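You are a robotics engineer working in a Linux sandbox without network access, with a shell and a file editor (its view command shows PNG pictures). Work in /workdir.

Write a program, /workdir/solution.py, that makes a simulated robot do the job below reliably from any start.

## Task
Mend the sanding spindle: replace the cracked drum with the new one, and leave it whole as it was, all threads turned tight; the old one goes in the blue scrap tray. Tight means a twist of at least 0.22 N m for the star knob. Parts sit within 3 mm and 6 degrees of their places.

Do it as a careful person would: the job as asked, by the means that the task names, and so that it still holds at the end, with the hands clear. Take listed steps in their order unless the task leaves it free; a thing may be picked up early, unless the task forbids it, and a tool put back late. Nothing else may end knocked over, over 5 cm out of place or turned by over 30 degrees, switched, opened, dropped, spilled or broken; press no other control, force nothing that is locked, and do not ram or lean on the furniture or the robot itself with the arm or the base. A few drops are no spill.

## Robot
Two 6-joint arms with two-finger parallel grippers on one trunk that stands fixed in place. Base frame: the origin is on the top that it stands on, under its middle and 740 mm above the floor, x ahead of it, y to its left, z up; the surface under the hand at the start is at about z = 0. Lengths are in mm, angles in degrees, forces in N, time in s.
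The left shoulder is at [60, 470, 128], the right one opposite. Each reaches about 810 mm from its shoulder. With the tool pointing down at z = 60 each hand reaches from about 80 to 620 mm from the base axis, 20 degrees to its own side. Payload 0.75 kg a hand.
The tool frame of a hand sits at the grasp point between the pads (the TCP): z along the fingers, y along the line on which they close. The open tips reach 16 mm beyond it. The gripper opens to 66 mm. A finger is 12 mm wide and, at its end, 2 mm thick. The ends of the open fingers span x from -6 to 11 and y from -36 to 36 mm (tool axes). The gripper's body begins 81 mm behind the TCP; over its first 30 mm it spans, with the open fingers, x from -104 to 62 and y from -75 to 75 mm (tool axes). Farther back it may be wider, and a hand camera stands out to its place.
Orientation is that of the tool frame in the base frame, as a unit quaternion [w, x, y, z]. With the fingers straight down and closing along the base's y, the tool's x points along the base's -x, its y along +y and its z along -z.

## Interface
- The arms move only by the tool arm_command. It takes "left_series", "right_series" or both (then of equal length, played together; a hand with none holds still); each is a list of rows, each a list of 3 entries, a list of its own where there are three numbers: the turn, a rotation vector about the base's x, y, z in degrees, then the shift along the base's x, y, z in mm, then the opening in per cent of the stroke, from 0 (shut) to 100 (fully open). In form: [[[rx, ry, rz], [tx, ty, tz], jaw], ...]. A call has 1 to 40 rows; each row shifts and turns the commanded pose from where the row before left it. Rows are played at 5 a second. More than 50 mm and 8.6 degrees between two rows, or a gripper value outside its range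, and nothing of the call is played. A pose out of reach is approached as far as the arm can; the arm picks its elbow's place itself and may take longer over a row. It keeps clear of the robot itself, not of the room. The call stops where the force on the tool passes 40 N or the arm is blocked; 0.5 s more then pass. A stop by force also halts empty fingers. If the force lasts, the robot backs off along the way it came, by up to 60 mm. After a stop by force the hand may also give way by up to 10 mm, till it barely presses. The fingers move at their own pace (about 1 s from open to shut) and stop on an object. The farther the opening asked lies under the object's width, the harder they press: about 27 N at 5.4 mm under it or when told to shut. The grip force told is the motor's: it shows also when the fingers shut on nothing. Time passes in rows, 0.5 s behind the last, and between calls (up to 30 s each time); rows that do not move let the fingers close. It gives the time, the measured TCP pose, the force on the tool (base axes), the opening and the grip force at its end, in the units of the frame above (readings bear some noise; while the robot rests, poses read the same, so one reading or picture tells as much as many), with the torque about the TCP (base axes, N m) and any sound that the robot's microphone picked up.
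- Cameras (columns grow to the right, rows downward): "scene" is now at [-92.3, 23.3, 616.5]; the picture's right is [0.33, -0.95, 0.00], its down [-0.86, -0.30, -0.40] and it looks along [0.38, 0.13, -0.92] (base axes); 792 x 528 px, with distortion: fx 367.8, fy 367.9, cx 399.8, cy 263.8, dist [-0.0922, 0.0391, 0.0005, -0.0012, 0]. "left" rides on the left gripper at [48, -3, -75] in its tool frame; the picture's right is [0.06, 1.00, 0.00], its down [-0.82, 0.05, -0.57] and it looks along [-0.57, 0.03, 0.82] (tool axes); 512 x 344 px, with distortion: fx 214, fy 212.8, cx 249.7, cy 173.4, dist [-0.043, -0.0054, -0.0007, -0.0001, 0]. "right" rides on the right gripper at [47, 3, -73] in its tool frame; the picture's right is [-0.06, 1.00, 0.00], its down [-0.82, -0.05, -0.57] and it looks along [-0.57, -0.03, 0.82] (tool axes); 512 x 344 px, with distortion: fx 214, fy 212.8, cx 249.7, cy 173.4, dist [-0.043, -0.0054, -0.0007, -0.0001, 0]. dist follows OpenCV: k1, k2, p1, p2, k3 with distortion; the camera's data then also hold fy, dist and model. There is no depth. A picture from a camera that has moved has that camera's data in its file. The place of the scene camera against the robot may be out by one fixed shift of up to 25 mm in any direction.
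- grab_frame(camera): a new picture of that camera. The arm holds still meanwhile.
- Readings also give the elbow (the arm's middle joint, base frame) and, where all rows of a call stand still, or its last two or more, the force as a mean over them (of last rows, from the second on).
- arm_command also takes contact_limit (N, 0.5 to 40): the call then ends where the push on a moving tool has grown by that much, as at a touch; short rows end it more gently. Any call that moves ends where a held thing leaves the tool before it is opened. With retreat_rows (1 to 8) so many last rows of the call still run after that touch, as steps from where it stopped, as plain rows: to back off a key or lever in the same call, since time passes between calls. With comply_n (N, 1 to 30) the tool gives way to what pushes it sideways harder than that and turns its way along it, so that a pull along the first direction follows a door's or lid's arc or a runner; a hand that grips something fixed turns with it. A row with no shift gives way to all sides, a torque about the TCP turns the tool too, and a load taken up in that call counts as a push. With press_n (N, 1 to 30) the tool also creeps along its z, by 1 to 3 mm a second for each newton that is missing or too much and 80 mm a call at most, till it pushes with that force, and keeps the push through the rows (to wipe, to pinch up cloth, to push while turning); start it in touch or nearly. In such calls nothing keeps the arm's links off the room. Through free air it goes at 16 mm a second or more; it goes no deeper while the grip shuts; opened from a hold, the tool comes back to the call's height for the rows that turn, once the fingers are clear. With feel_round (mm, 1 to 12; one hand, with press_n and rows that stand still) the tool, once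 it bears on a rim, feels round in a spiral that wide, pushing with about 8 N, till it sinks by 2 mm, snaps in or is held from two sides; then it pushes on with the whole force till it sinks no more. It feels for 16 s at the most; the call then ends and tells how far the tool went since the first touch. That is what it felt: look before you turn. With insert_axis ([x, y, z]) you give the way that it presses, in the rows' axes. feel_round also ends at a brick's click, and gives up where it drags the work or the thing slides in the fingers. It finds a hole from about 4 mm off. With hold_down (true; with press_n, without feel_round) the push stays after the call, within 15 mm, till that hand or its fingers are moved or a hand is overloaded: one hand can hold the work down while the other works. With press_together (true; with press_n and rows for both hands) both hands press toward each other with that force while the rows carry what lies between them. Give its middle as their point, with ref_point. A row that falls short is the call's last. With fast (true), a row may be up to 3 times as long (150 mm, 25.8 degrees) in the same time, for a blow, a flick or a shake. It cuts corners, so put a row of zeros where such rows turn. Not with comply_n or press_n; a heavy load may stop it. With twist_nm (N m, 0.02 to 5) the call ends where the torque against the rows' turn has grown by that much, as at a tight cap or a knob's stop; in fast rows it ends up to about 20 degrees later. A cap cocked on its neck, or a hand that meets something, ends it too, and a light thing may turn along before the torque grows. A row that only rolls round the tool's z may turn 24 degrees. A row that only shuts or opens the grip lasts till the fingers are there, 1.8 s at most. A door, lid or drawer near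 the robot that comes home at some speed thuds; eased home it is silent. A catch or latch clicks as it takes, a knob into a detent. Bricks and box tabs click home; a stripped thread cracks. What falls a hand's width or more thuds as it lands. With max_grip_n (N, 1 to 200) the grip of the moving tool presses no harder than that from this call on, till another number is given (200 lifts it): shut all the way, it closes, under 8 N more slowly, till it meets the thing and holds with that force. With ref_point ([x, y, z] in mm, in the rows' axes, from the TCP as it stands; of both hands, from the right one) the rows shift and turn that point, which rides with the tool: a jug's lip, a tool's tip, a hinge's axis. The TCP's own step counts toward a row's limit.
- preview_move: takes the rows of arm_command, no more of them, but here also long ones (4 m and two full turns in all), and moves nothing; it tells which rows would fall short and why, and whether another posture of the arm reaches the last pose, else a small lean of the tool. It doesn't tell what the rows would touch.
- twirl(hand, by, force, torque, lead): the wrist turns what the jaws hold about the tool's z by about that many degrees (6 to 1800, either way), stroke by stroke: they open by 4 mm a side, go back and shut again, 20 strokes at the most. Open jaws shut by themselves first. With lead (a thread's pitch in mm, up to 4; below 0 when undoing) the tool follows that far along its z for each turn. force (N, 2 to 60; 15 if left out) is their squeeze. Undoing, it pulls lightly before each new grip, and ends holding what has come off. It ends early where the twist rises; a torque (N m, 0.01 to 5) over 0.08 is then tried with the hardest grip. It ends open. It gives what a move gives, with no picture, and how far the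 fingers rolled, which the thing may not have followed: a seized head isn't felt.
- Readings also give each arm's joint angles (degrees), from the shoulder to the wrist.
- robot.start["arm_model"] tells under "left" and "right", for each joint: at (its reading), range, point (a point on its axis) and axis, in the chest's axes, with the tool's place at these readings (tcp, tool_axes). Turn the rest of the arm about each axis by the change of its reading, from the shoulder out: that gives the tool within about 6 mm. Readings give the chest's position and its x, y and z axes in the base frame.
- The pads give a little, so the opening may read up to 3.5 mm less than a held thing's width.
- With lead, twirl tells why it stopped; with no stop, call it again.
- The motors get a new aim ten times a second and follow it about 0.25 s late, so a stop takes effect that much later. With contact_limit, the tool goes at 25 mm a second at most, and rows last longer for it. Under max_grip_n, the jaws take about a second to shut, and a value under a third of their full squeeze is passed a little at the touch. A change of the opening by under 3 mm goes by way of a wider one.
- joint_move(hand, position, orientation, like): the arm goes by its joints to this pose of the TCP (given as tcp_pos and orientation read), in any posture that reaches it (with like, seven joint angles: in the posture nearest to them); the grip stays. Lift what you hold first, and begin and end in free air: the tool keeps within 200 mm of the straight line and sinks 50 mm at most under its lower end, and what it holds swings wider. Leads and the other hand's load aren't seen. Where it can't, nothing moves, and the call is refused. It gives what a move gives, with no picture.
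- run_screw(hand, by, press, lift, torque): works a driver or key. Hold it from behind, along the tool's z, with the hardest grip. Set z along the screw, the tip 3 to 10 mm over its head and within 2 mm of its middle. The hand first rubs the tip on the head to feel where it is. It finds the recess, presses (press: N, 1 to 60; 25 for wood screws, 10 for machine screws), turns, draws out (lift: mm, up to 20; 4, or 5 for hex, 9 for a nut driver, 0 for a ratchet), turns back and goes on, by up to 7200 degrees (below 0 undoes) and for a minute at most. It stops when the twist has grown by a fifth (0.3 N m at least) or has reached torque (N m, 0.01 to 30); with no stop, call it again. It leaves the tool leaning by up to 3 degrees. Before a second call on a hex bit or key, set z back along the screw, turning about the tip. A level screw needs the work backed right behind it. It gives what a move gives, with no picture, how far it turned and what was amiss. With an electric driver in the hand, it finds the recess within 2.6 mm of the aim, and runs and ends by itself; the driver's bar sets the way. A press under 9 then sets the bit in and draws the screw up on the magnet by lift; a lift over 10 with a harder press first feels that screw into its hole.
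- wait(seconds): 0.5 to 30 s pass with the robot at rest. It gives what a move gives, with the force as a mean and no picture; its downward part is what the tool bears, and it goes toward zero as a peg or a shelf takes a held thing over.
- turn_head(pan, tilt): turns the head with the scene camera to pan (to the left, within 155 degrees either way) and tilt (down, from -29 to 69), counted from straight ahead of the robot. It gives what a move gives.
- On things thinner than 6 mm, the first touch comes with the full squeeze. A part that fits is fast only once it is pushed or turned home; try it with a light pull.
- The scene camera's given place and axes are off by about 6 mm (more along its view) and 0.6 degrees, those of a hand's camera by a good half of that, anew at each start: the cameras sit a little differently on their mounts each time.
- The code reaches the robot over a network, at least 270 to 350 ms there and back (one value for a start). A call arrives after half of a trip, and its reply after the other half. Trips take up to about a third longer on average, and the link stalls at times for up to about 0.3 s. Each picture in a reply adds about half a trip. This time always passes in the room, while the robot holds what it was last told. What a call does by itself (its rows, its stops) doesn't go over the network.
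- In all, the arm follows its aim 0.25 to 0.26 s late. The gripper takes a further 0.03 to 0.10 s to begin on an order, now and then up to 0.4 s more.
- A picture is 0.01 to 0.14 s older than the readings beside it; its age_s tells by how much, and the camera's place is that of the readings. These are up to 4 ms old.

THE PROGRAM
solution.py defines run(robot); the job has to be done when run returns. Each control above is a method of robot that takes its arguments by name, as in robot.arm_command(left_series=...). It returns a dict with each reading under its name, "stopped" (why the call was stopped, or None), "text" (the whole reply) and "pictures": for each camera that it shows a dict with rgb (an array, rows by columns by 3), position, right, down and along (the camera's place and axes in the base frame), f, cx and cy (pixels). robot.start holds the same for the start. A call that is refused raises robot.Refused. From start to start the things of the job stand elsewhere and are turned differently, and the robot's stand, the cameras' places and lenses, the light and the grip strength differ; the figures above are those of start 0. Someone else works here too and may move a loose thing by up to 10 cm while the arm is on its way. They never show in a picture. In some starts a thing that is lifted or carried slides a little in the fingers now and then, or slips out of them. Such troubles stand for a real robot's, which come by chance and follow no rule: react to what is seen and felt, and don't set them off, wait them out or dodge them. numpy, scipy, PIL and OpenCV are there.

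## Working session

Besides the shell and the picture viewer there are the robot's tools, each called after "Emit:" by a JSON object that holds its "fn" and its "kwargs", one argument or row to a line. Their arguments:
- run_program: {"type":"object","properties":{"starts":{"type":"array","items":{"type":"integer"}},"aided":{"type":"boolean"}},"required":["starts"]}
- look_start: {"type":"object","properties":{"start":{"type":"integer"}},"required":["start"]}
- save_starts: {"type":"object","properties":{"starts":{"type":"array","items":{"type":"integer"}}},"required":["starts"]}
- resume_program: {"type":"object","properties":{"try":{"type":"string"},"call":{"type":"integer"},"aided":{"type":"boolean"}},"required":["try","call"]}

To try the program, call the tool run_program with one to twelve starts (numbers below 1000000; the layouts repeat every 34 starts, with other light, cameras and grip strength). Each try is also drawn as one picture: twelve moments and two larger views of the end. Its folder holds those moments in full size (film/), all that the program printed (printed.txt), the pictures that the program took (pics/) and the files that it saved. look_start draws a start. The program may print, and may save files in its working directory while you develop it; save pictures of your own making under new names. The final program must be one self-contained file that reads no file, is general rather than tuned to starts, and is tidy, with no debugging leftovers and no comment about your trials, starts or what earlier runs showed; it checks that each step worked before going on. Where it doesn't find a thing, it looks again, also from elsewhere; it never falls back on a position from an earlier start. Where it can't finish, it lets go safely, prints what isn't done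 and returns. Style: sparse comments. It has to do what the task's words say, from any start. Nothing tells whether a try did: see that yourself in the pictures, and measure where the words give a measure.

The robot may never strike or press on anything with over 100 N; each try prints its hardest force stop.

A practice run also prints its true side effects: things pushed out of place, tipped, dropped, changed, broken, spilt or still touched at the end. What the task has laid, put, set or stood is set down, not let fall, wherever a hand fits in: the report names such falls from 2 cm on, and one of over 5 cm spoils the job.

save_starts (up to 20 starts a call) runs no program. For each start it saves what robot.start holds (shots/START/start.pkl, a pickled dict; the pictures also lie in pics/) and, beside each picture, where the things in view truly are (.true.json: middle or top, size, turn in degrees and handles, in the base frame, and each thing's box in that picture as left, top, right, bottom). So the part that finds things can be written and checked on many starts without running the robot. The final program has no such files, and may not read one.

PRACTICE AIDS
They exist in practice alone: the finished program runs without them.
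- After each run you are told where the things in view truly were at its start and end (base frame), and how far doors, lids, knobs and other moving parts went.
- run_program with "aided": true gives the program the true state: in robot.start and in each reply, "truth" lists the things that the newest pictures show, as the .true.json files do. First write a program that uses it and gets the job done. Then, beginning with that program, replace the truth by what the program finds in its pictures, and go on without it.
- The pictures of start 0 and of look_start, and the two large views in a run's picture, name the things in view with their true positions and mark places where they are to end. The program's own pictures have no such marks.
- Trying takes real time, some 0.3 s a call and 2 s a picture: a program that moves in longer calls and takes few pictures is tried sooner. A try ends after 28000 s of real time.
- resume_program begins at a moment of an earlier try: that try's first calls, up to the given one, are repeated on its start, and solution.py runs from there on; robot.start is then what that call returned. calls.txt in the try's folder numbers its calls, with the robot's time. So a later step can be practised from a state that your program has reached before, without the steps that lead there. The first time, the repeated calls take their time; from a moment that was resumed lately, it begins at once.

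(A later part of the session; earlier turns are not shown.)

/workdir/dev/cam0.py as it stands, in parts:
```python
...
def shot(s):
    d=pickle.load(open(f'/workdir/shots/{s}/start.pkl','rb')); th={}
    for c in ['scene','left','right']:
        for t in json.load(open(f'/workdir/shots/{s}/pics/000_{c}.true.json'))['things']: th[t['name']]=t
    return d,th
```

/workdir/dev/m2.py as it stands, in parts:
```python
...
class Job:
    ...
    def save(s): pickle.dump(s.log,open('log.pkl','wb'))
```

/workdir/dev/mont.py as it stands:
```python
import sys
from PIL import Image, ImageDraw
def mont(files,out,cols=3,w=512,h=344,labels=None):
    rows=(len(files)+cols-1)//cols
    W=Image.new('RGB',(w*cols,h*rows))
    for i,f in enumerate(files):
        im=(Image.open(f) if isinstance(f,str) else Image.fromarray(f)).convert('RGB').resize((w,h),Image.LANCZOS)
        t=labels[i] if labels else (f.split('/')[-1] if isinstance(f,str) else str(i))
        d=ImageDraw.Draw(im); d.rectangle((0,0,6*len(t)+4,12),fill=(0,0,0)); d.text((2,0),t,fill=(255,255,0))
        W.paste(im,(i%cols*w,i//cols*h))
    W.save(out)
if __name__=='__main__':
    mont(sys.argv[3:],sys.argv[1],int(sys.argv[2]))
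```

```bash
cd /workdir && cat runs/008_start0/printed.txt | cut -c1-220 | head -150; ls runs/008_start0 runs/008_start0/pics | head -80
```

```text
  1     2 l move [200.1 328.5 293.3  -0.5  -0.0  -0.0] lag [ 0.1 -1.5  3.3] F [ 3.6 -4.6  3.8] M [-2.3 -2.3  0.2] w 65.9
  2     5 r move [ 201.4 -327.1  294.2    0.2   -0.2    0.0] lag [1.4 2.9 4.2] F [3.9 4.2 5.2] M [ 1.4 -1.5 -0.5] w 65.9
mount [ 50.5  -1.9 -74.3] 57 0.131634423606337
mount [ 53.1   2.1 -80.8] 60 0.14102842757592238
  5     9 r move [179.5 -24.6 219.6  -0.1  -0.1   0.1] lag [-0.5 -4.6 -0.4] F [ -3.8 -13.4  -6.7] M [2.4 0.4 0.3] w 65.9
      fix  [177.1 -17.6 216.2   0.6  -1.3  -6.4] err [ 1.0 -1.1 -6.4 -2.9  4.9 -3.4] 49 3
  7    16 r move [179.0 -21.1 197.3  -1.6  -0.6 -80.1] lag [-1.0 -1.1 -2.7] F [1.2 4.1 1.3] M [ 0.7 -1.0 -0.1] w 65.9
      fix  [179.5 -20.5 197.5  -1.7  -0.5 -79.9] err [ 1.1 -1.1 -6.3 -3.9  6.3 -3.8] 50 2
  9    20 r move [181.1 -19.0 196.8  -0.4   0.2 -80.1] lag [ 1.1  1.0 -3.2] F [ 3.1  8.0 -0.1] M [-0.5 -0.5  0.3] w 65.9
      fix  [181.9 -19.5 196.9  -0.9   0.3 -80.1] err [ 0.9 -1.3 -6.3 -4.7  6.9 -4.2] 52 2
 11    24 r move [180.0 -19.6 200.6  -0.1   0.2 -80.2] lag [0.0 0.4 0.6] F [1.9 5.8 0.2] M [ 0.6 -0.8 -0.1] w 65.9
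      fix  [181.3 -20.4 201.3  -0.4   0.3 -80.2] err [ 0.8 -1.3 -6.4 -5.0  7.2 -4.0] 52 2
 13    28 r move [178.2 -20.7 198.7  -0.3   0.1 -79.8] lag [-1.8 -0.7 -1.3] F [-0.1 -2.9 -4.0] M [ 2.1 -0.6  0.0] w 65.9
      fix  [180.1 -21.8 199.0  -0.5   0.3 -79.7] err [ 0.7 -1.3 -6.3 -4.9  7.2 -4.3] 52 2
 15    33 r move [180.5 -20.9 138.9   0.5  -0.2 -80.0] lag [ 0.5 -0.9  3.9] F [1.5 4.0 0.8] M [-0.9  0.3 -0.3] w 65.9
      fix  [182.6 -23.3 139.6   0.3   0.2 -79.9] err [ 0.9 -1.2 -6.1 -4.6  6.2 -3.9] 47 1
 17    37 r move [179.5 -21.9 136.3   0.1   0.1 -80.0] lag [-0.5 -1.9  1.3] F [-2.5 -3.0 -1.6] M [-0.5  0.7 -0.2] w 65.9
      fix  [181.3 -23.1 136.3  -0.1   0.2 -80.2] err [ 0.8 -1.3 -6.3 -4.5  6.2 -4.3] 48 1
 19    41 r move [180.4 -19.9 133.5   0.1  -0.1 -80.2] lag [ 0.4  0.1 -1.5] F [-2.5 -5.8 -3.8] M [ 2.4  0.1 -0.1] w 65.9
      fix  [181.8 -21.3 133.5  -0.3   0.1 -80.1] err [ 0.8 -1.4 -6.2 -4.6  6.2 -4.6] 48 1
 21    46 r move [180.3 -20.1 136.1  -0.3  -0.0 -79.6] lag [ 0.3 -0.1  1.1] F [-1.2 -6.0 -2.5] M [ 1.4 -1.3  0.0] w 65.9
      fix  [182.0 -21.2 136.7  -0.5   0.3 -79.6] err [ 0.9 -1.4 -6.2 -4.5  6.0 -4.5] 49 1
 23    48 r grip [178.6 -18.7 136.1  -0.1  -0.0 -79.3] lag [-1.8  1.6 -0.1] F [-0.7  0.5  0.2] M [0.4 2.1 0.4] w 38.0
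 24    52 r roll [178.7 -18.7 137.3  -1.0  -1.2 230.2] lag [-1.7  1.6 -0.2] F [ 2.5 11.1  7.3] M [-4.7 -2.2  0.0] w 38.0
      truth star knob ([180.0, -20.0, 124.0], -141.0, 0, [112.0, 136.0])
 26    54 r grip [178.1 -18.0 137.2  -0.7  -0.9 230.3] lag [-2.3  2.3 -0.3] F [ 2.7 10.4  3.5] M [-2.5  0.1  0.0] w 56.1
 27    58 r roll [180.6 -18.8 133.7  -0.5   0.1 -79.7] lag [ 0.2  1.5 -3.8] F [ 4.5 14.7  2.0] M [-1.7  1.1  0.1] w 56.1
 28    60 r grip [178.6 -18.6 133.9  -0.5   0.1 -79.5] lag [-1.8  1.7 -3.6] F [ 1.3  9.3 -0.2] M [-2.5 -0.1  0.0] w 37.6
 29    63 r roll [179.2 -18.2 135.4  -1.4  -1.1 229.8] lag [-1.2  2.1 -3.4] F [ 5.0 15.8  3.0] M [-3.6 -2.2  0.0] w 37.4
      truth star knob ([180.0, -20.0, 126.0], 165.0, 0, [113.0, 138.0])
 31    65 r grip [179.2 -18.3 135.3  -1.3  -1.1 230.2] lag [-1.2  2.0 -3.5] F [ 3.6 13.2  2.1] M [-2.2  1.1 -0.2] w 56.5
 32    69 r roll [180.3 -18.7 134.3  -0.5   0.2 -79.3] lag [-0.1  1.6 -4.5] F [ 3.9 14.9  2.1] M [-2.1  0.9 -0.2] w 56.5
 33    71 r grip [178.7 -19.0 134.3  -0.5   0.2 -79.6] lag [-1.7  1.3 -4.5] F [ 4.3 13.4  1.6] M [-3.3  4.8  0.2] w 37.4
 34    74 r roll [179.0 -18.8 136.4  -1.7  -0.7 230.2] lag [-1.4  1.5 -3.7] F [ 1.9 14.0  2.7] M [-4.3 -2.1 -0.3] w 37.4
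      truth star knob ([180.0, -20.0, 127.0], 115.0, 0, [115.0, 139.0])
 36    76 r grip [179.8 -18.2 136.5  -1.4  -0.6 230.3] lag [-0.6  2.1 -3.6] F [ 4.3 12.2  1.5] M [-2.7 -0.2 -0.3] w 56.3
 37    80 r roll [182.5 -17.9 135.4  -0.6   0.3 -79.4] lag [ 2.1  2.4 -4.7] F [ 5.0 14.0  1.6] M [-2.1  1.3 -0.2] w 56.3
 38    82 r grip [178.5 -17.5 135.7  -0.6   0.4 -79.4] lag [-1.9  2.8 -4.4] F [ 1.7 10.3  0.8] M [-2.3  3.3  0.5] w 37.6
 39    85 r roll [179.7 -17.8 137.5  -1.5  -1.2 230.0] lag [-0.7  2.5 -3.9] F [ 3.0 13.2  1.4] M [-3.7 -2.0 -0.3] w 37.6
      truth star knob ([180.0, -20.0, 128.0], 63.0, 0, [116.0, 140.0])
 41    87 r grip [178.9 -17.4 137.3  -1.4  -0.9 230.2] lag [-1.5  2.9 -4.1] F [ 3.4 14.1  1.5] M [-1.8  0.9 -0.4] w 55.6
 42    91 r roll [181.0 -17.9 136.0  -0.3   0.4 -79.3] lag [ 0.6  2.4 -5.4] F [ 3.4 11.2  0.2] M [-1.2  0.7  0.1] w 55.6
 43    93 r grip [178.4 -17.4 136.0  -0.4   0.3 -79.5] lag [-2.0  2.9 -5.4] F [ 0.2  6.2 -0.8] M [-1.8  0.6 -0.3] w 37.4
 44    96 r roll [179.9 -17.5 138.3  -1.4  -1.1 230.1] lag [-0.5  2.8 -4.4] F [ 4.5 15.5  3.4] M [-4.6 -3.0 -0.4] w 37.4
      truth star knob ([180.0, -20.0, 129.0], 8.0, 0, [117.0, 141.0])
 46    98 r grip [179.9 -17.6 138.4  -1.3  -1.1 230.3] lag [-0.5  2.7 -4.3] F [ 3.3 11.5 -1.1] M [ 1.7 -0.7  0.0] w 56.3
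 47   102 r roll [180.3 -18.0 138.0  -0.4   0.3 -79.3] lag [-0.1  2.3 -4.7] F [ 5.1 15.6  1.1] M [-2.1  0.9 -0.2] w 56.3
 48   104 r grip [178.9 -18.0 137.7  -0.6   0.3 -79.4] lag [-1.5  2.3 -5.0] F [ 3.6 13.6  0.4] M [-2.2  3.3  0.3] w 37.4
 49   108 r roll [179.6 -18.3 139.9  -1.8  -1.0 229.8] lag [-0.8  2.0 -4.1] F [ 3.3 12.2  2.9] M [-4.8 -2.3 -0.3] w 37.4
      truth star knob ([180.0, -20.0, 131.0], -42.0, 0, [119.0, 143.0])
 51   109 r grip [179.3 -17.1 139.8  -1.4  -1.0 230.7] lag [-1.1  3.2 -4.2] F [ 4.2 14.5  1.8] M [-2.7 -0.1 -0.4] w 56.5
 52   113 r roll [181.4 -18.2 139.4  -0.6   0.3 -79.4] lag [ 1.0  2.1 -4.6] F [ 2.2  8.0 -1.4] M [ 1.7  0.5 -0.3] w 56.5
 53   115 r grip [178.6 -18.1 139.5  -0.7   0.3 -79.5] lag [-1.8  2.2 -4.5] F [ 2.8 11.1 -0.1] M [-2.5  3.5 -0.1] w 37.8
 54   119 r roll [179.5 -18.1 141.6  -1.7  -1.0 230.0] lag [-0.9  2.2 -3.7] F [ 2.0 10.6  1.6] M [-4.6 -2.9  0.0] w 37.8
      truth star knob ([180.0, -20.0, 132.0], -92.0, 0, [120.0, 144.0])
 56   121 r grip [179.7 -17.4 141.7  -1.2  -1.0 230.2] lag [-0.7  2.9 -3.6] F [ 2.9 13.9  2.3] M [-2.3 -0.3 -0.1] w 55.6
 57   124 r roll [180.9 -17.8 141.5  -0.6   0.4 -79.4] lag [ 0.5  2.5 -3.8] F [ 4.4 14.4  1.2] M [-1.5  1.9  0.2] w 55.6
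 58   126 r grip [178.6 -17.6 141.6  -0.5   0.2 -79.2] lag [-1.8  2.7 -3.7] F [0.5 6.8 0.5] M [-1.8  3.1  0.4] w 37.8
 59   130 r roll [181.2 -17.0 142.3  -1.3  -0.7 226.8] lag [ 0.8  3.3 -4.3] F [ 4.8 19.7  0.9] M [-1.8 -0.2 -3.6] w 37.6
      truth star knob ([180.0, -20.0, 132.0], -166.0, 0, [120.0, 144.0])
 61   132 r grip [180.8 -17.8 142.4  -1.2  -0.8 230.0] lag [ 0.4  2.5 -4.2] F [ 4.5 15.6  2.1] M [-0.1  0.1  0.0] w 56.3
 62   135 r roll [181.4 -18.2 142.3  -0.5   0.4 -79.3] lag [ 1.0  2.1 -4.3] F [ 3.9 11.0 -0.6] M [-0.4  0.3 -0.1] w 56.3
 63   137 r grip [178.8 -17.7 142.5  -0.4   0.3 -79.3] lag [-1.6  2.6 -4.1] F [1.4 9.6 0.1] M [ 1.7 -1.3 -0.1] w 37.4
 64   141 r roll [180.4 -17.6 142.4  -1.6  -0.5 227.2] lag [ 0.0  2.7 -5.5] F [ 2.5 15.6 -0.1] M [-2.4 -0.6 -5.0] w 37.4
      truth star knob ([180.0, -20.0, 132.0], 135.0, 0, [120.0, 144.0])
 66   144 r move [180.0 -19.2 167.2  -2.1  -0.3 230.3] lag [ -0.4   1.1 -10.7] F [ 0.3  1.2 -5.9] M [ 2.5 -0.7 -0.3] w 37.4
      truth star knob ([180.0, -21.0, 157.0], 138.0, 1, [145.0, 169.0])
 68   151 r move [179.6 -17.7 177.5  -1.9   1.8  60.5] lag [-0.4  2.3  3.5] F [1.3 3.9 2.8] M [-1.9 -0.3  0.3] w 37.4
      fix carry [180.9 -17.3 177.6  -2.0   1.4  60.2] err [ 0.7 -1.7 -6.4 -1.2  5.2 -4.3] 48 2
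 70   157 r move [  59.7 -179.0   66.0   -1.7    1.2   60.0] lag [-0.3  1.0  7.0] F [-0.1  3.5 -0.8] M [ 0.2 -0.6  0.4] w 37.4
      fix carry [  56.5 -180.4   66.7   -1.6    1.1   60.3] err [ 0.8 -1.7 -6.1 -2.1  2.3 -3.9] 59 2
 72   159 r move [  58.7 -181.0   53.2   -1.1    1.1   60.2] lag [-0.1  0.9  1.8] F [0.7 1.4 4.4] M [-2.2 -0.5  0.2] w 37.4
 73   163 r move [  59.2 -180.5   22.9   -1.1    1.3   60.4] lag [ 0.4  1.4 11.5] F [-0.5 -5.1 -1.2] M [ 2.7 -0.9  0.2] w 37.4 stopped in row 16 (right hand): the force on the tool changed by as much as was asked; the co
      truth star knob ([59.0, -177.0, 12.0], -32.0, 1, [0.0, 25.0])
 75   165 r grip [  59.3 -180.0   22.7   -0.8    1.3   60.4] lag [ 0.1  0.5 -0.2] F [-0.1 -0.6  0.4] M [-2.4  0.9 -0.5] w 65.9
      truth star knob ([59.0, -178.0, 12.0], -32.0, 0, [0.0, 24.0])
 77   168 r move [  59.8 -182.4   68.0   -1.7    1.4   60.3] lag [ 0.6 -1.9 -4.9] F [ 1.3  0.1 -6.5] M [ 2.1  0.7 -0.5] w 65.9
 79   170 r move [  59.5 -176.6  193.3   -0.8    0.3   60.1] lag [-0.5  3.4 -6.7] F [-0.2  2.8 -2.3] M [-1.1  0.8  0.0] w 65.9
 81   173 r move [179.1 -16.6 194.4  -0.6  -0.7   0.6] lag [-0.9  3.4 -5.6] F [ -2.8 -12.4  -5.5] M [ 1.9 -0.9 -0.1] w 65.9
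 82   177 r move [180.4 -17.9 145.4  -0.8  -0.5  -0.0] lag [ 0.4  2.1 -4.6] F [-1.7 -8.4 -2.6] M [ 0.6 -0.6  0.4] w 65.9
      fix  [179.3 -14.5 145.8  -0.9  -0.6  -0.2] err [ 0.8 -1.6 -6.3 -3.4  4.1 -3.9] 49 2
 84   181 r move [180.5 -19.2 144.9  -0.3   0.1  -0.1] lag [ 0.5  0.8 -5.1] F [ 1.4  1.9 -1.5] M [-0.4 -0.9  0.1] w 65.9
      fix  [181.1 -17.6 145.0  -0.7   0.2  -0.1] err [ 0.7 -1.4 -6.3 -3.0  4.2 -4.1] 48 2
 86   185 r move [179.7 -20.1 150.3  -0.1   0.2  -0.2] lag [-0.3 -0.1  0.3] F [3.3 8.6 1.1] M [-0.9  1.3  0.1] w 65.9
      fix  [179.8 -18.3 150.6  -0.3   0.1  -0.1] err [ 0.6 -1.4 -6.3 -3.0  4.5 -3.9] 48 2
 88   190 r move [180.3 -19.8 151.3  -0.1  -0.0   0.2] lag [0.3 0.2 1.3] F [2.2 6.8 0.4] M [ 0.7  0.7 -0.2] w 65.9
      fix  [180.3 -18.2 151.5  -0.3  -0.1   0.3] err [ 0.6 -1.4 -6.3 -2.9  4.5 -4.0] 48 2
 90   192 r lower [179.9 -20.5 126.2   0.7  -0.3   0.3] lag [-0.5 -0.7  7.5] F [1.4 4.6 3.8] M [-2.5  1.5 -0.2] w 65.9
 91   193 r lower [180.1 -19.7 121.4   1.0  -0.6   0.3] lag [-0.3  0.1  9.9] F [1.6 2.0 5.0] M [-2.1  1.1  0.0] w 65.9
 92   194 r lower [180.2 -19.8 119.7   1.0  -0.6   0.3] lag [-0.2  0.0 10.6] F [-0.3  1.9  4.1] M [-2.3  1.2 -0.1] w 65.9
      fix pre [180.3 -18.7 120.1   0.8  -0.4   0.1] err [ 0.6 -1.2 -6.4 -2.6  3.8 -4.2] 49 1
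 94   197 r grip [180.3 -21.0 118.2   0.9  -0.3   0.1] lag [-0.4 -0.5  9.3] F [1.4 3.2 5.8] M [-1.5  1.7  0.3] w 43.3
      truth clamp washer ([180.0, -20.0, 105.0], -90.0, 0, [98.0, 111.0])
 96   200 r move [179.7 -21.9 140.8  -0.3   0.2   0.1] lag [-1.0 -1.4 -3.1] F [-1.1 -3.9 -5.5] M [ 2.8  0.0 -0.2] w 43.3
      truth clamp washer ([179.0, -20.0, 127.0], -90.0, 1, [120.0, 134.0])
      truth sanding sleeve ([180.0, -20.0, 61.0], -90.0, 0, [22.0, 101.0])
 98   204 r move [178.1 -20.3 172.1  -0.1   1.5  59.9] lag [-1.9 -0.3  1.1] F [-2.0 -7.8 -6.0] M [ 2.1 -0.2  0.0] w 43.3
      fix carry [178.0 -17.6 172.7  -0.1   1.2  60.0] err [ 0.6 -1.3 -6.3 -0.8  5.3 -4.1] 53 2
100   211 r move [  69.4 -270.8   66.5    0.9    1.1   60.0] lag [-0.6 -0.8 10.5] F [0.1 0.5 0.0] M [ 1.2 -0.5  0.7] w 43.3
      fix carry [  66.5 -272.5   66.2    1.7    1.1   60.3] err [ 1.3 -1.2 -6.2 -1.4  2.2 -5.0] 59 2
102   213 r move [  69.4 -272.4   52.1    1.9    1.2   60.4] lag [0.6 1.5 1.5] F [-0.2  2.1  4.6] M [-2.2 -0.8  0.3] w 43.3
103   217 r move [  68.1 -273.6   17.9    1.8    1.3   60.5] lag [-0.7  0.3  7.3] F [-1.2  0.2 -2.4] M [ 2.6 -1.0  0.5] w 43.3 stopped in row 17 (right hand): the force on the tool changed by as much as was asked; the co
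      truth clamp washer ([67.0, -272.0, 7.0], -30.0, 1, [0.0, 13.0])
105   219 r grip [  68.3 -274.0   17.9    1.8    1.4   60.5] lag [ 0.2 -0.4  0.0] F [ 1.3  5.4 -1.8] M [ 2.4 -0.8  0.4] w 65.9
      truth clamp washer ([67.0, -272.0, 7.0], -30.0, 0, [0.0, 13.0])
107   221 r move [  67.8 -277.9   63.0    1.0    1.8   60.5] lag [-0.3 -4.3 -4.9] F [ 0.3 -0.4 -7.2] M [ 2.3  0.3 -0.5] w 65.9
109   224 r move [  69.2 -271.5  194.3   -0.6    0.3   59.7] lag [-0.8 -1.5 -5.7] F [ 0.7  0.1 -5.1] M [ 2.1  0.7 -0.2] w 65.9
111   227 r move [177.7 -21.2 194.8  -0.7  -0.1   0.0] lag [-2.3 -1.2 -5.2] F [ -4.5 -13.9  -6.0] M [ 1.9 -1.1  0.0] w 65.9
112   231 r move [179.1 -20.7 141.9  -1.1   0.1  -0.1] lag [-0.9 -0.7 -8.1] F [1.8 6.4 1.6] M [-1.9  1.4 -0.1] w 65.9
      fix  [178.1 -17.6 143.2  -1.7  -0.1  -0.2] err [ 1.0 -1.4 -6.2 -2.8  3.5 -4.2] 52 2
114   235 r move [181.5 -19.2 146.9  -0.5   0.1  -0.3] lag [ 1.5  0.8 -3.1] F [ 2.5  6.9 -0.4] M [ 0.4 -0.9  0.1] w 65.9
      fix  [181.8 -16.7 147.2  -1.0   0.1  -0.3] err [ 0.7 -1.4 -6.3 -3.1  4.3 -4.3] 52 2
116   240 r move [181.1 -20.1 152.2   0.3  -0.1   0.2] lag [ 1.1 -0.1  2.2] F [3.3 7.5 1.6] M [-2.4  0.0 -0.2] w 65.9
      fix  [181.2 -18.3 152.9   0.1  -0.1   0.1] err [ 0.6 -1.4 -6.3 -3.1  4.6 -4.1] 51 2
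118   244 r move [178.8 -20.6 152.0   0.0  -0.0   0.0] lag [-1.2 -0.6  2.0] F [-2.4 -8.1 -3.3] M [0.6 0.6 0.0] w 65.9
      fix  [178.9 -18.9 152.8  -0.2  -0.1  -0.0] err [ 0.6 -1.4 -6.3 -3.2  4.4 -4.1] 52 2
120   248 r move [178.2 -20.6  79.7  -0.1  -0.1  -0.0] lag [-1.8 -0.6 -0.3] F [-0.1 -2.6 -2.6] M [ 2.5 -0.1 -0.6] w 65.9
      fix  [179.2 -20.0  79.8  -0.3   0.1  -0.1] err [ 0.5 -1.2 -6.4 -2.4  3.2 -4.3] 51 1
122   252 r move [181.4 -20.2  80.9   0.1  -0.1  -0.1] lag [ 1.4 -0.2  0.9] F [-0.2 -2.1 -0.8] M [0.2 0.6 0.2] w 65.9
      fix  [181.6 -18.4  81.1  -0.0  -0.1  -0.1] err [ 0.6 -1.1 -6.5 -2.1  3.3 -4.6] 50 1
124   257 r move [178.0 -20.1  78.5  -0.1   0.1  -0.0] lag [-2.0 -0.1 -1.5] F [ 0.1  2.4 -0.8] M [ 0.2  0.8 -0.4] w 65.9
      fix  [178.1 -18.5  79.5  -0.1   0.1  -0.1] err [ 0.7 -1.0 -6.5 -2.1  3.1 -4.3] 52 1
126   261 r move [181.6 -20.8  79.2   0.1   0.1  -0.2] lag [ 1.6 -0.8 -0.8] F [-2.4 -7.2 -2.6] M [ 2.9 -0.2 -0.1] w 65.9
      fix  [181.7 -19.2  79.7  -0.0   0.2  -0.1] err [ 0.8 -0.9 -6.4 -2.2  3.0 -4.3] 50 1
128   263 r grip [182.2 -20.6  79.6   0.2   0.2  -0.0] lag [0.7 0.3 0.4] F [ 0.8 -1.0  0.4] M [-0.6 -0.9  0.4] w 41.8
      truth sanding sleeve ([180.0, -19.0, 61.0], -90.0, 0, [22.0, 101.0])
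130   270 r move [182.0 -16.9 186.5  -0.5   0.5  -0.0] lag [ 0.5  4.0 -7.7] F [-0.7 -0.5 -6.0] M [2.6 0.2 0.1] w 41.8
      fix held [181.2 -13.8 187.5  -0.6  -0.0   0.1] err [ 0.9 -1.4 -6.3 -3.0  4.2 -3.8] 51 4
      truth sanding sleeve ([179.0, -14.0, 168.0], -90.0, 1, [128.0, 208.0])
      truth cracked drum ([180.0, -20.0, 60.0], -90.0, 0, [22.0, 98.0])
132   273 r move [178.4 -17.6 210.7  -0.2   1.3  59.9] lag [-1.6  2.4  2.7] F [-0.8 -3.2 -1.4] M [-1.8 -0.1 -0.1] w 41.8
      fix carry [178.0 -14.4 210.7   0.1   0.9  60.0] err [ 0.8 -1.5 -6.4 -1.7  5.2 -3.9] 52 2
134   280 r move [ 200.0 -298.0  101.3    0.6    1.4   60.3] lag [0.0 2.0 8.3] F [ 2.9  3.0 -0.5] M [ 0.4 -1.3  0.4] w 41.8
no plate
136   282 r move [ 199.8 -296.3   89.1    0.9    0.9   60.3] lag [-0.2  1.7  2.8] F [1.8 0.8 4.6] M [-2.3  1.1  0.5] w 41.8
137   286 r move [ 199.5 -296.6   55.8    1.1    1.0   60.4] lag [-0.5  1.4  9.5] F [ 1.5  2.1 -1.9] M [ 1.8 -2.7  0.0] w 41.8 stopped in row 17 (right hand): the force on the tool changed by as much as was asked; the co
      truth sanding sleeve ([199.0, -300.0, 40.0], -29.0, 1, [0.0, 80.0])
139   288 r grip [ 199.1 -297.0   56.3    0.6    1.1   60.4] lag [-0.4 -0.4  0.5] F [ 2.5  2.3 -1.7] M [ 2.3 -1.3 -0.2] w 65.7
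      truth sanding sleeve ([199.0, -300.0, 39.0], -29.0, 0, [0.0, 79.0])
141   290 r move [ 197.1 -299.7   99.3    0.3    1.8   60.5] lag [-2.4 -3.1 -6.5] F [ 0.9  0.2 -6.4] M [ 1.4 -1.6  0.0] w 65.7
143   292 r move [ 196.7 -300.9  192.3   -0.8    0.9   59.8] lag [-3.3 -0.9 -7.7] F [-0.1  0.3 -5.9] M [ 2.3 -0.8  0.1] w 65.7
145   296 r move [180.4 -19.4 194.0  -1.1   0.2   0.2] lag [ 0.4  0.6 -6.0] F [ -3.2 -14.1  -5.8] M [ 1.9 -1.4 -0.4] w 65.7
146   300 r move [180.4 -19.9 143.2  -1.4   0.4  -0.1] lag [ 0.4  0.1 -6.8] F [2.2 6.0 2.9] M [-2.3  0.1 -0.1] w 65.7
      fix  [179.5 -19.2 143.3  -1.7   0.3   0.0] err [ 0.6 -1.5 -6.3 -2.8  4.3 -4.4] 53 2
148   304 r move [180.6 -21.4 147.2  -0.4   0.1  -0.0] lag [ 0.6 -1.4 -2.8] F [ 0.3  2.2 -1.2] M [-1.2 -0.3  0.1] w 65.7
      fix  [180.4 -19.4 148.0  -0.6  -0.0   0.1] err [ 0.6 -1.5 -6.3 -3.2  4.2 -4.2] 54 2
150   308 r move [179.4 -20.4 149.4  -0.0   0.1   0.1] lag [-0.6 -0.4 -0.6] F [-0.2 -4.9 -4.9] M [ 1.8 -1.7  0.3] w 65.7
      fix  [179.7 -18.2 149.9  -0.3   0.1   0.1] err [ 0.5 -1.4 -6.3 -3.1  4.4 -4.1] 54 2
152   313 r move [179.6 -19.5 151.5   0.1  -0.1  -0.0] lag [-0.4  0.5  1.5] F [ 0.5  2.6 -3.1] M [ 1.9  0.4 -0.3] w 65.7
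      fix  [179.9 -17.5 152.0  -0.2  -0.1   0.0] err [ 0.5 -1.4 -6.3 -3.2  4.6 -4.1] 54 2
runs/008_start0:
calls.txt
film
film.png
log.pkl
pics
printed.txt
solution.py

runs/008_start0/pics:
000_left.json
000_left.png
000_right.json
000_right.png
000_scene.json
000_scene.png
003_left.json
003_left.png
005_right.json
005_right.png
007_right.json
007_right.png
010_right.json
010_right.png
012_right.json
012_right.png
015_right.json
015_right.png
017_right.json
017_right.png
020_right.json
020_right.png
022_right.json
022_right.png
025_right.json
025_right.png
027_right.json
027_right.png
031_right.json
031_right.png
038_right.json
038_right.png
045_right.json
045_right.png
052_right.json
052_right.png
059_right.json
059_right.png
066_right.json
066_right.png
073_right.json
073_right.png
079_right.json
079_right.png
085_right.json
085_right.png
088_right.json
088_right.png
090_right.json
090_right.png
093_right.json
093_right.png
096_right.json
096_right.png
098_right.json
098_right.png
101_right.json
101_right.png
103_right.json
103_right.png
107_right.json
107_right.png
109_right.json
109_right.png
111_right.json
111_right.png
114_right.json
114_right.png
118_right.json
118_right.png
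```

View /workdir/start0/pics/000_scene.png

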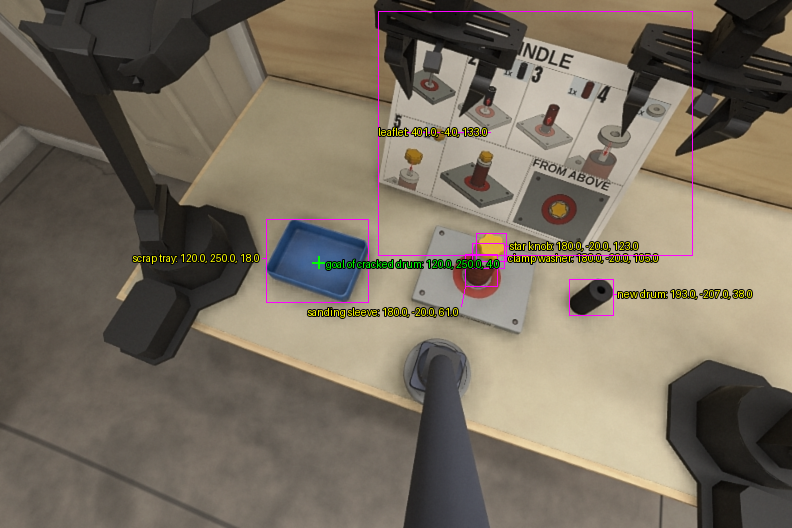

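```bash
cd /workdir && python3 - <<'E'
import sys; sys.path.insert(0,'dev')
from mont import mont
import pickle
log=pickle.load(open('runs/008_start0/log.pkl','rb'))
sel=[(i+1,l) for i,l in enumerate(log) if l[0]=='grab_frame']
print([(i,l[1]) for i,l in sel])
want=[67,69,74,78,80,95,97,104,108,110,131,138,142,144,153]
ims=[];lab=[]
for i,l in sel:
    if i in want:
        ims.append(list(l[3]['pictures'].values())[0]['rgb']); lab.append(f'{i} {l[1]}')
mont(ims,'/tmp/m.png',4,480,322,lab)
from PIL import Image
Image.fromarray(log[-1][3]['pictures']['scene']['rgb']).resize((1584,1056),Image.LANCZOS).save('/tmp/s.png')
E
```

```text
[(3, 'calib'), (4, 'calib'), (6, ''), (8, ''), (10, ''), (12, ''), (14, ''), (16, ''), (18, ''), (20, ''), (22, ''), (25, ''), (30, ''), (35, ''), (40, ''), (45, ''), (50, ''), (55, ''), (60, ''), (65, ''), (67, 'held'), (69, 'carry'), (71, 'carry'), (74, 'down'), (76, 'released'), (78, 'above'), (80, 'above'), (83, ''), (85, ''), (87, ''), (89, ''), (93, 'pre'), (95, 'held'), (97, 'held'), (99, 'carry'), (101, 'carry'), (104, 'down'), (106, 'released'), (108, 'above'), (110, 'above'), (113, ''), (115, ''), (117, ''), (119, ''), (121, ''), (123, ''), (125, ''), (127, ''), (129, 'held'), (131, 'held'), (133, 'carry'), (135, 'carry'), (138, 'down'), (140, 'released'), (142, 'above'), (144, 'above'), (147, ''), (149, ''), (151, ''), (153, ''), (155, '')]
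```

View /tmp/m.png

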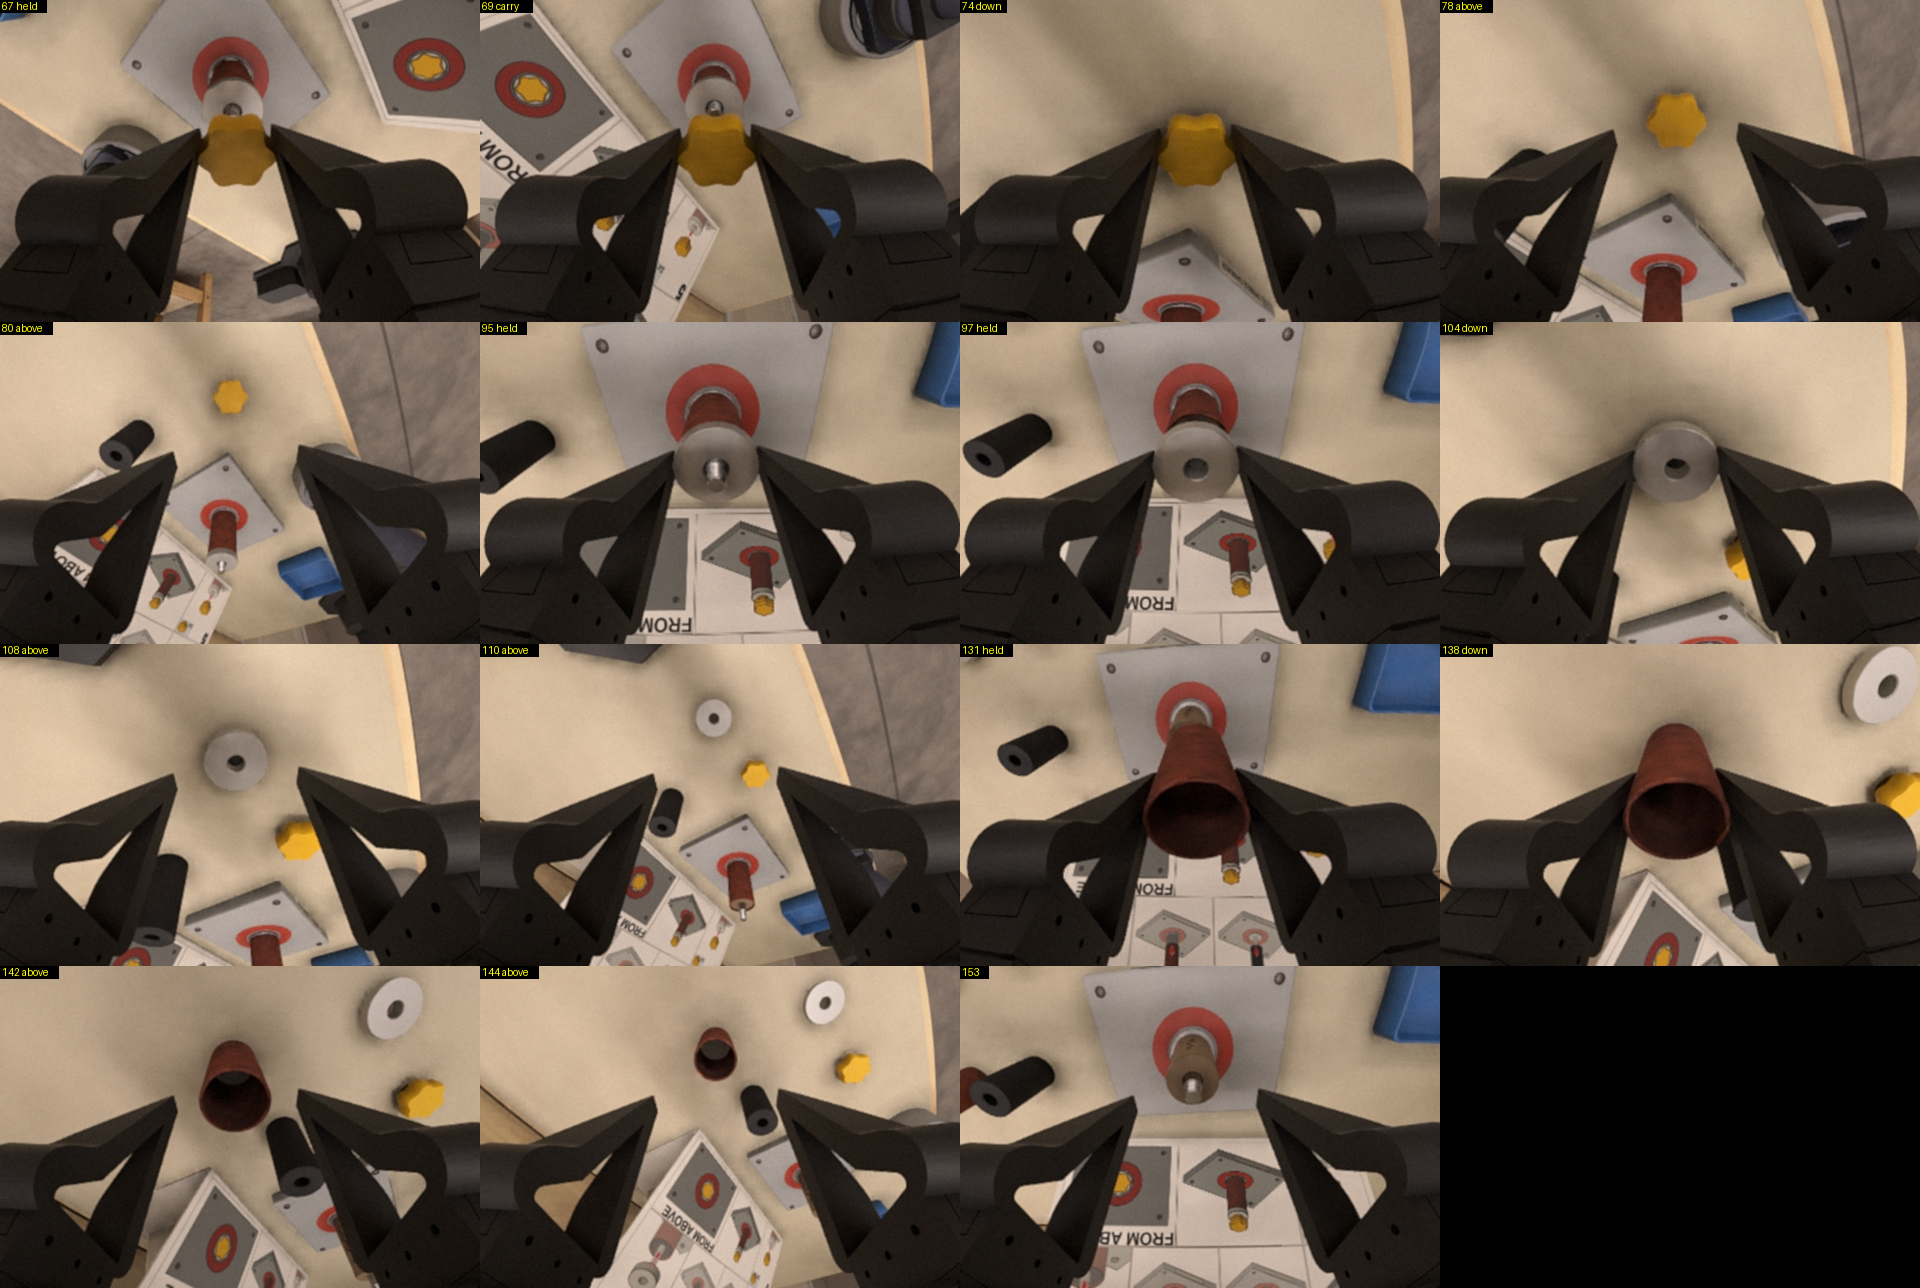

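View /tmp/s.png

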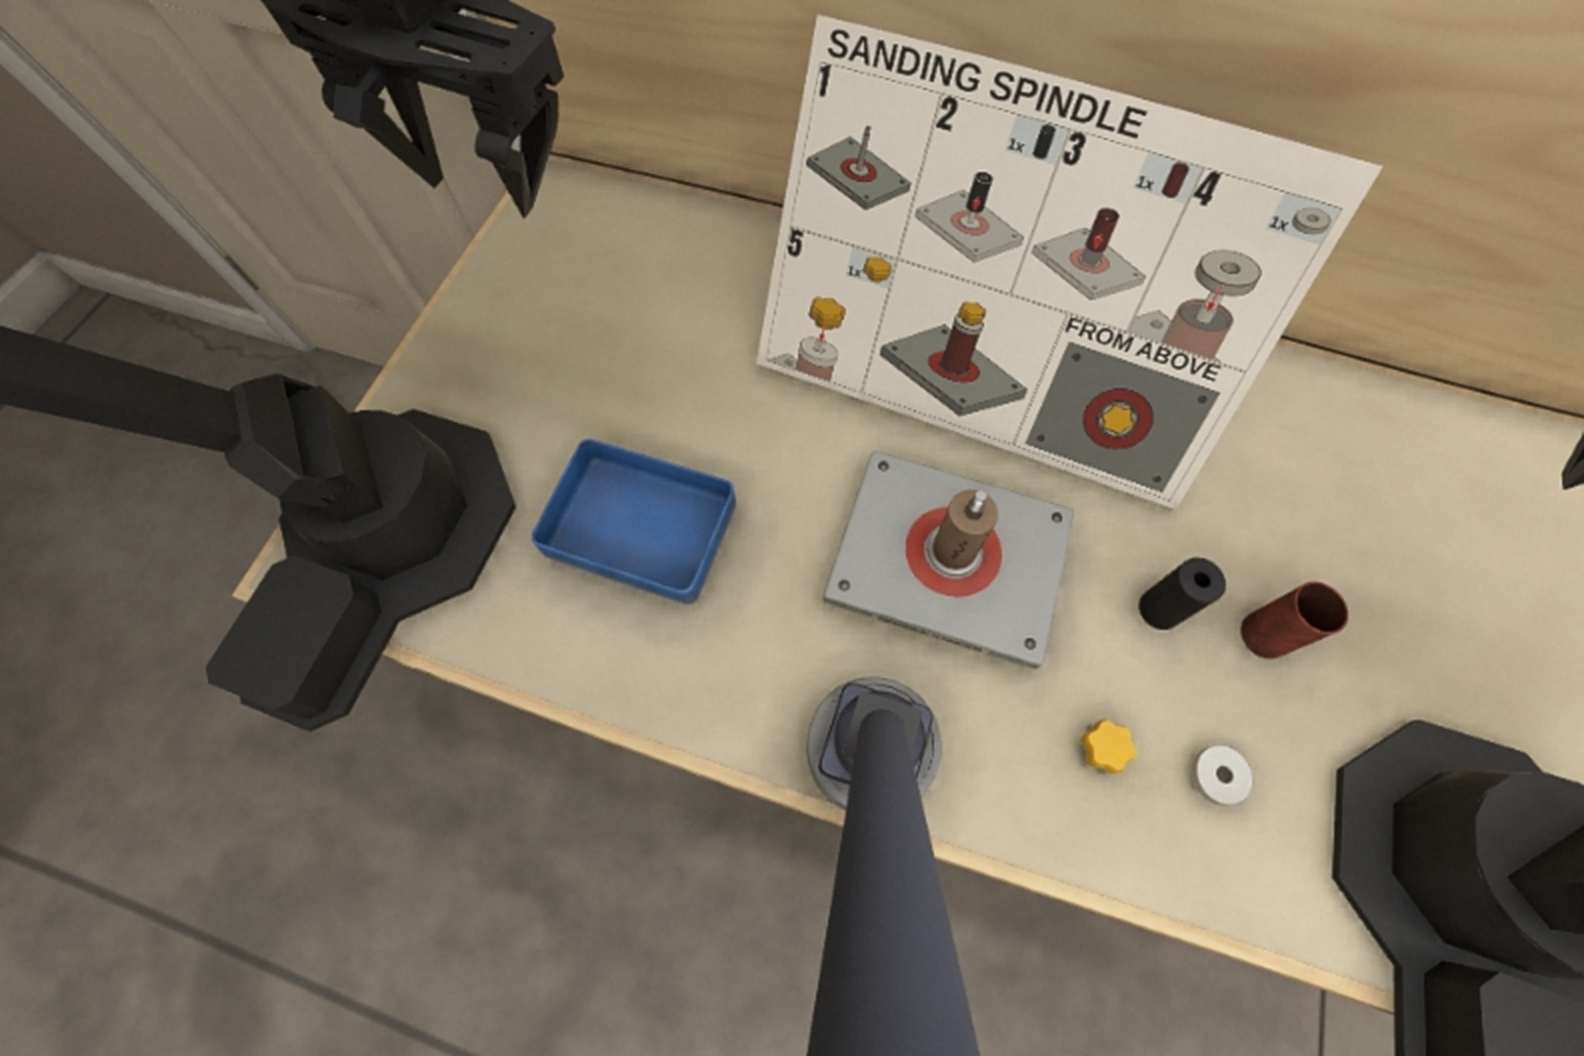

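```bash
cd /workdir && python3 - <<'E'
import sys; sys.path.insert(0,'dev')
from mont import mont
from cam0 import shot
S=list(range(0,34))
ims=[shot(s)[0]['pictures']['scene']['rgb'] for s in S[:30]]
mont(ims,'/tmp/m.png',6,330,220,[str(s) for s in S])
for s in S:
    d,th=shot(s)
    l=th['leaflet']
    print(s,th['star knob']['centre'][:2],th['new drum']['centre'][:2],l['centre'],l.get('yaw'),l.get('size'),l.get('tilt'))
print(th['leaflet'])
E
```

```text
0 [180.0, -20.0] [193.0, -207.0] [401.0, -4.0, 133.0] -94.0 [420.0, 193.0, 265.0] 0
1 [180.0, -20.0] [161.0, -137.0] [403.0, -12.0, 133.0] -87.0 [420.0, 193.0, 265.0] 0
2 [180.0, -20.0] [22.0, -196.0] [355.0, 66.0, 133.0] -88.0 [420.0, 193.0, 265.0] 0
3 [180.0, -20.0] [190.0, -197.0] [376.0, 73.0, 133.0] -87.0 [420.0, 193.0, 265.0] 0
4 [180.0, -20.0] [94.0, -226.0] [367.0, -41.0, 133.0] -85.0 [420.0, 193.0, 265.0] 0
5 [180.0, -20.0] [159.0, -237.0] [420.0, -102.0, 133.0] -90.0 [420.0, 193.0, 265.0] 0
6 [180.0, -20.0] [246.0, -172.0] [385.0, 106.0, 133.0] -97.0 [420.0, 193.0, 265.0] 0
7 [180.0, -20.0] [132.0, -191.0] [389.0, -6.0, 133.0] -84.0 [420.0, 193.0, 265.0] 0
8 [180.0, -20.0] [24.0, -227.0] [359.0, -131.0, 133.0] -103.0 [420.0, 193.0, 265.0] 0
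9 [180.0, -20.0] [158.0, -164.0] [414.0, -5.0, 133.0] -87.0 [420.0, 193.0, 265.0] 0
10 [180.0, -20.0] [163.0, -209.0] [405.0, -79.0, 133.0] -93.0 [420.0, 193.0, 265.0] 0
11 [180.0, -20.0] [279.0, -9.0] [424.0, -4.0, 133.0] -91.0 [420.0, 193.0, 265.0] 0
12 [180.0, -70.0] [40.0, -108.0] [368.0, -71.0, 133.0] -96.0 [420.0, 193.0, 265.0] 0
13 [180.0, -20.0] [140.0, -350.0] [353.0, -96.0, 133.0] -94.0 [420.0, 193.0, 265.0] 0
14 [180.0, -20.0] [239.0, -167.0] [398.0, -52.0, 133.0] -95.0 [420.0, 193.0, 265.0] 0
15 [180.0, -20.0] [223.0, -206.0] [376.0, -54.0, 133.0] -91.0 [420.0, 193.0, 265.0] 0
16 [180.0, -20.0] [23.0, -139.0] [391.0, 88.0, 133.0] -89.0 [420.0, 193.0, 265.0] 0
17 [180.0, -20.0] [153.0, -160.0] [366.0, -69.0, 133.0] -88.0 [420.0, 193.0, 265.0] 0Traceback (most recent call last):
  File "<stdin>", line 9, in <module>
KeyError: 'leaflet'
```

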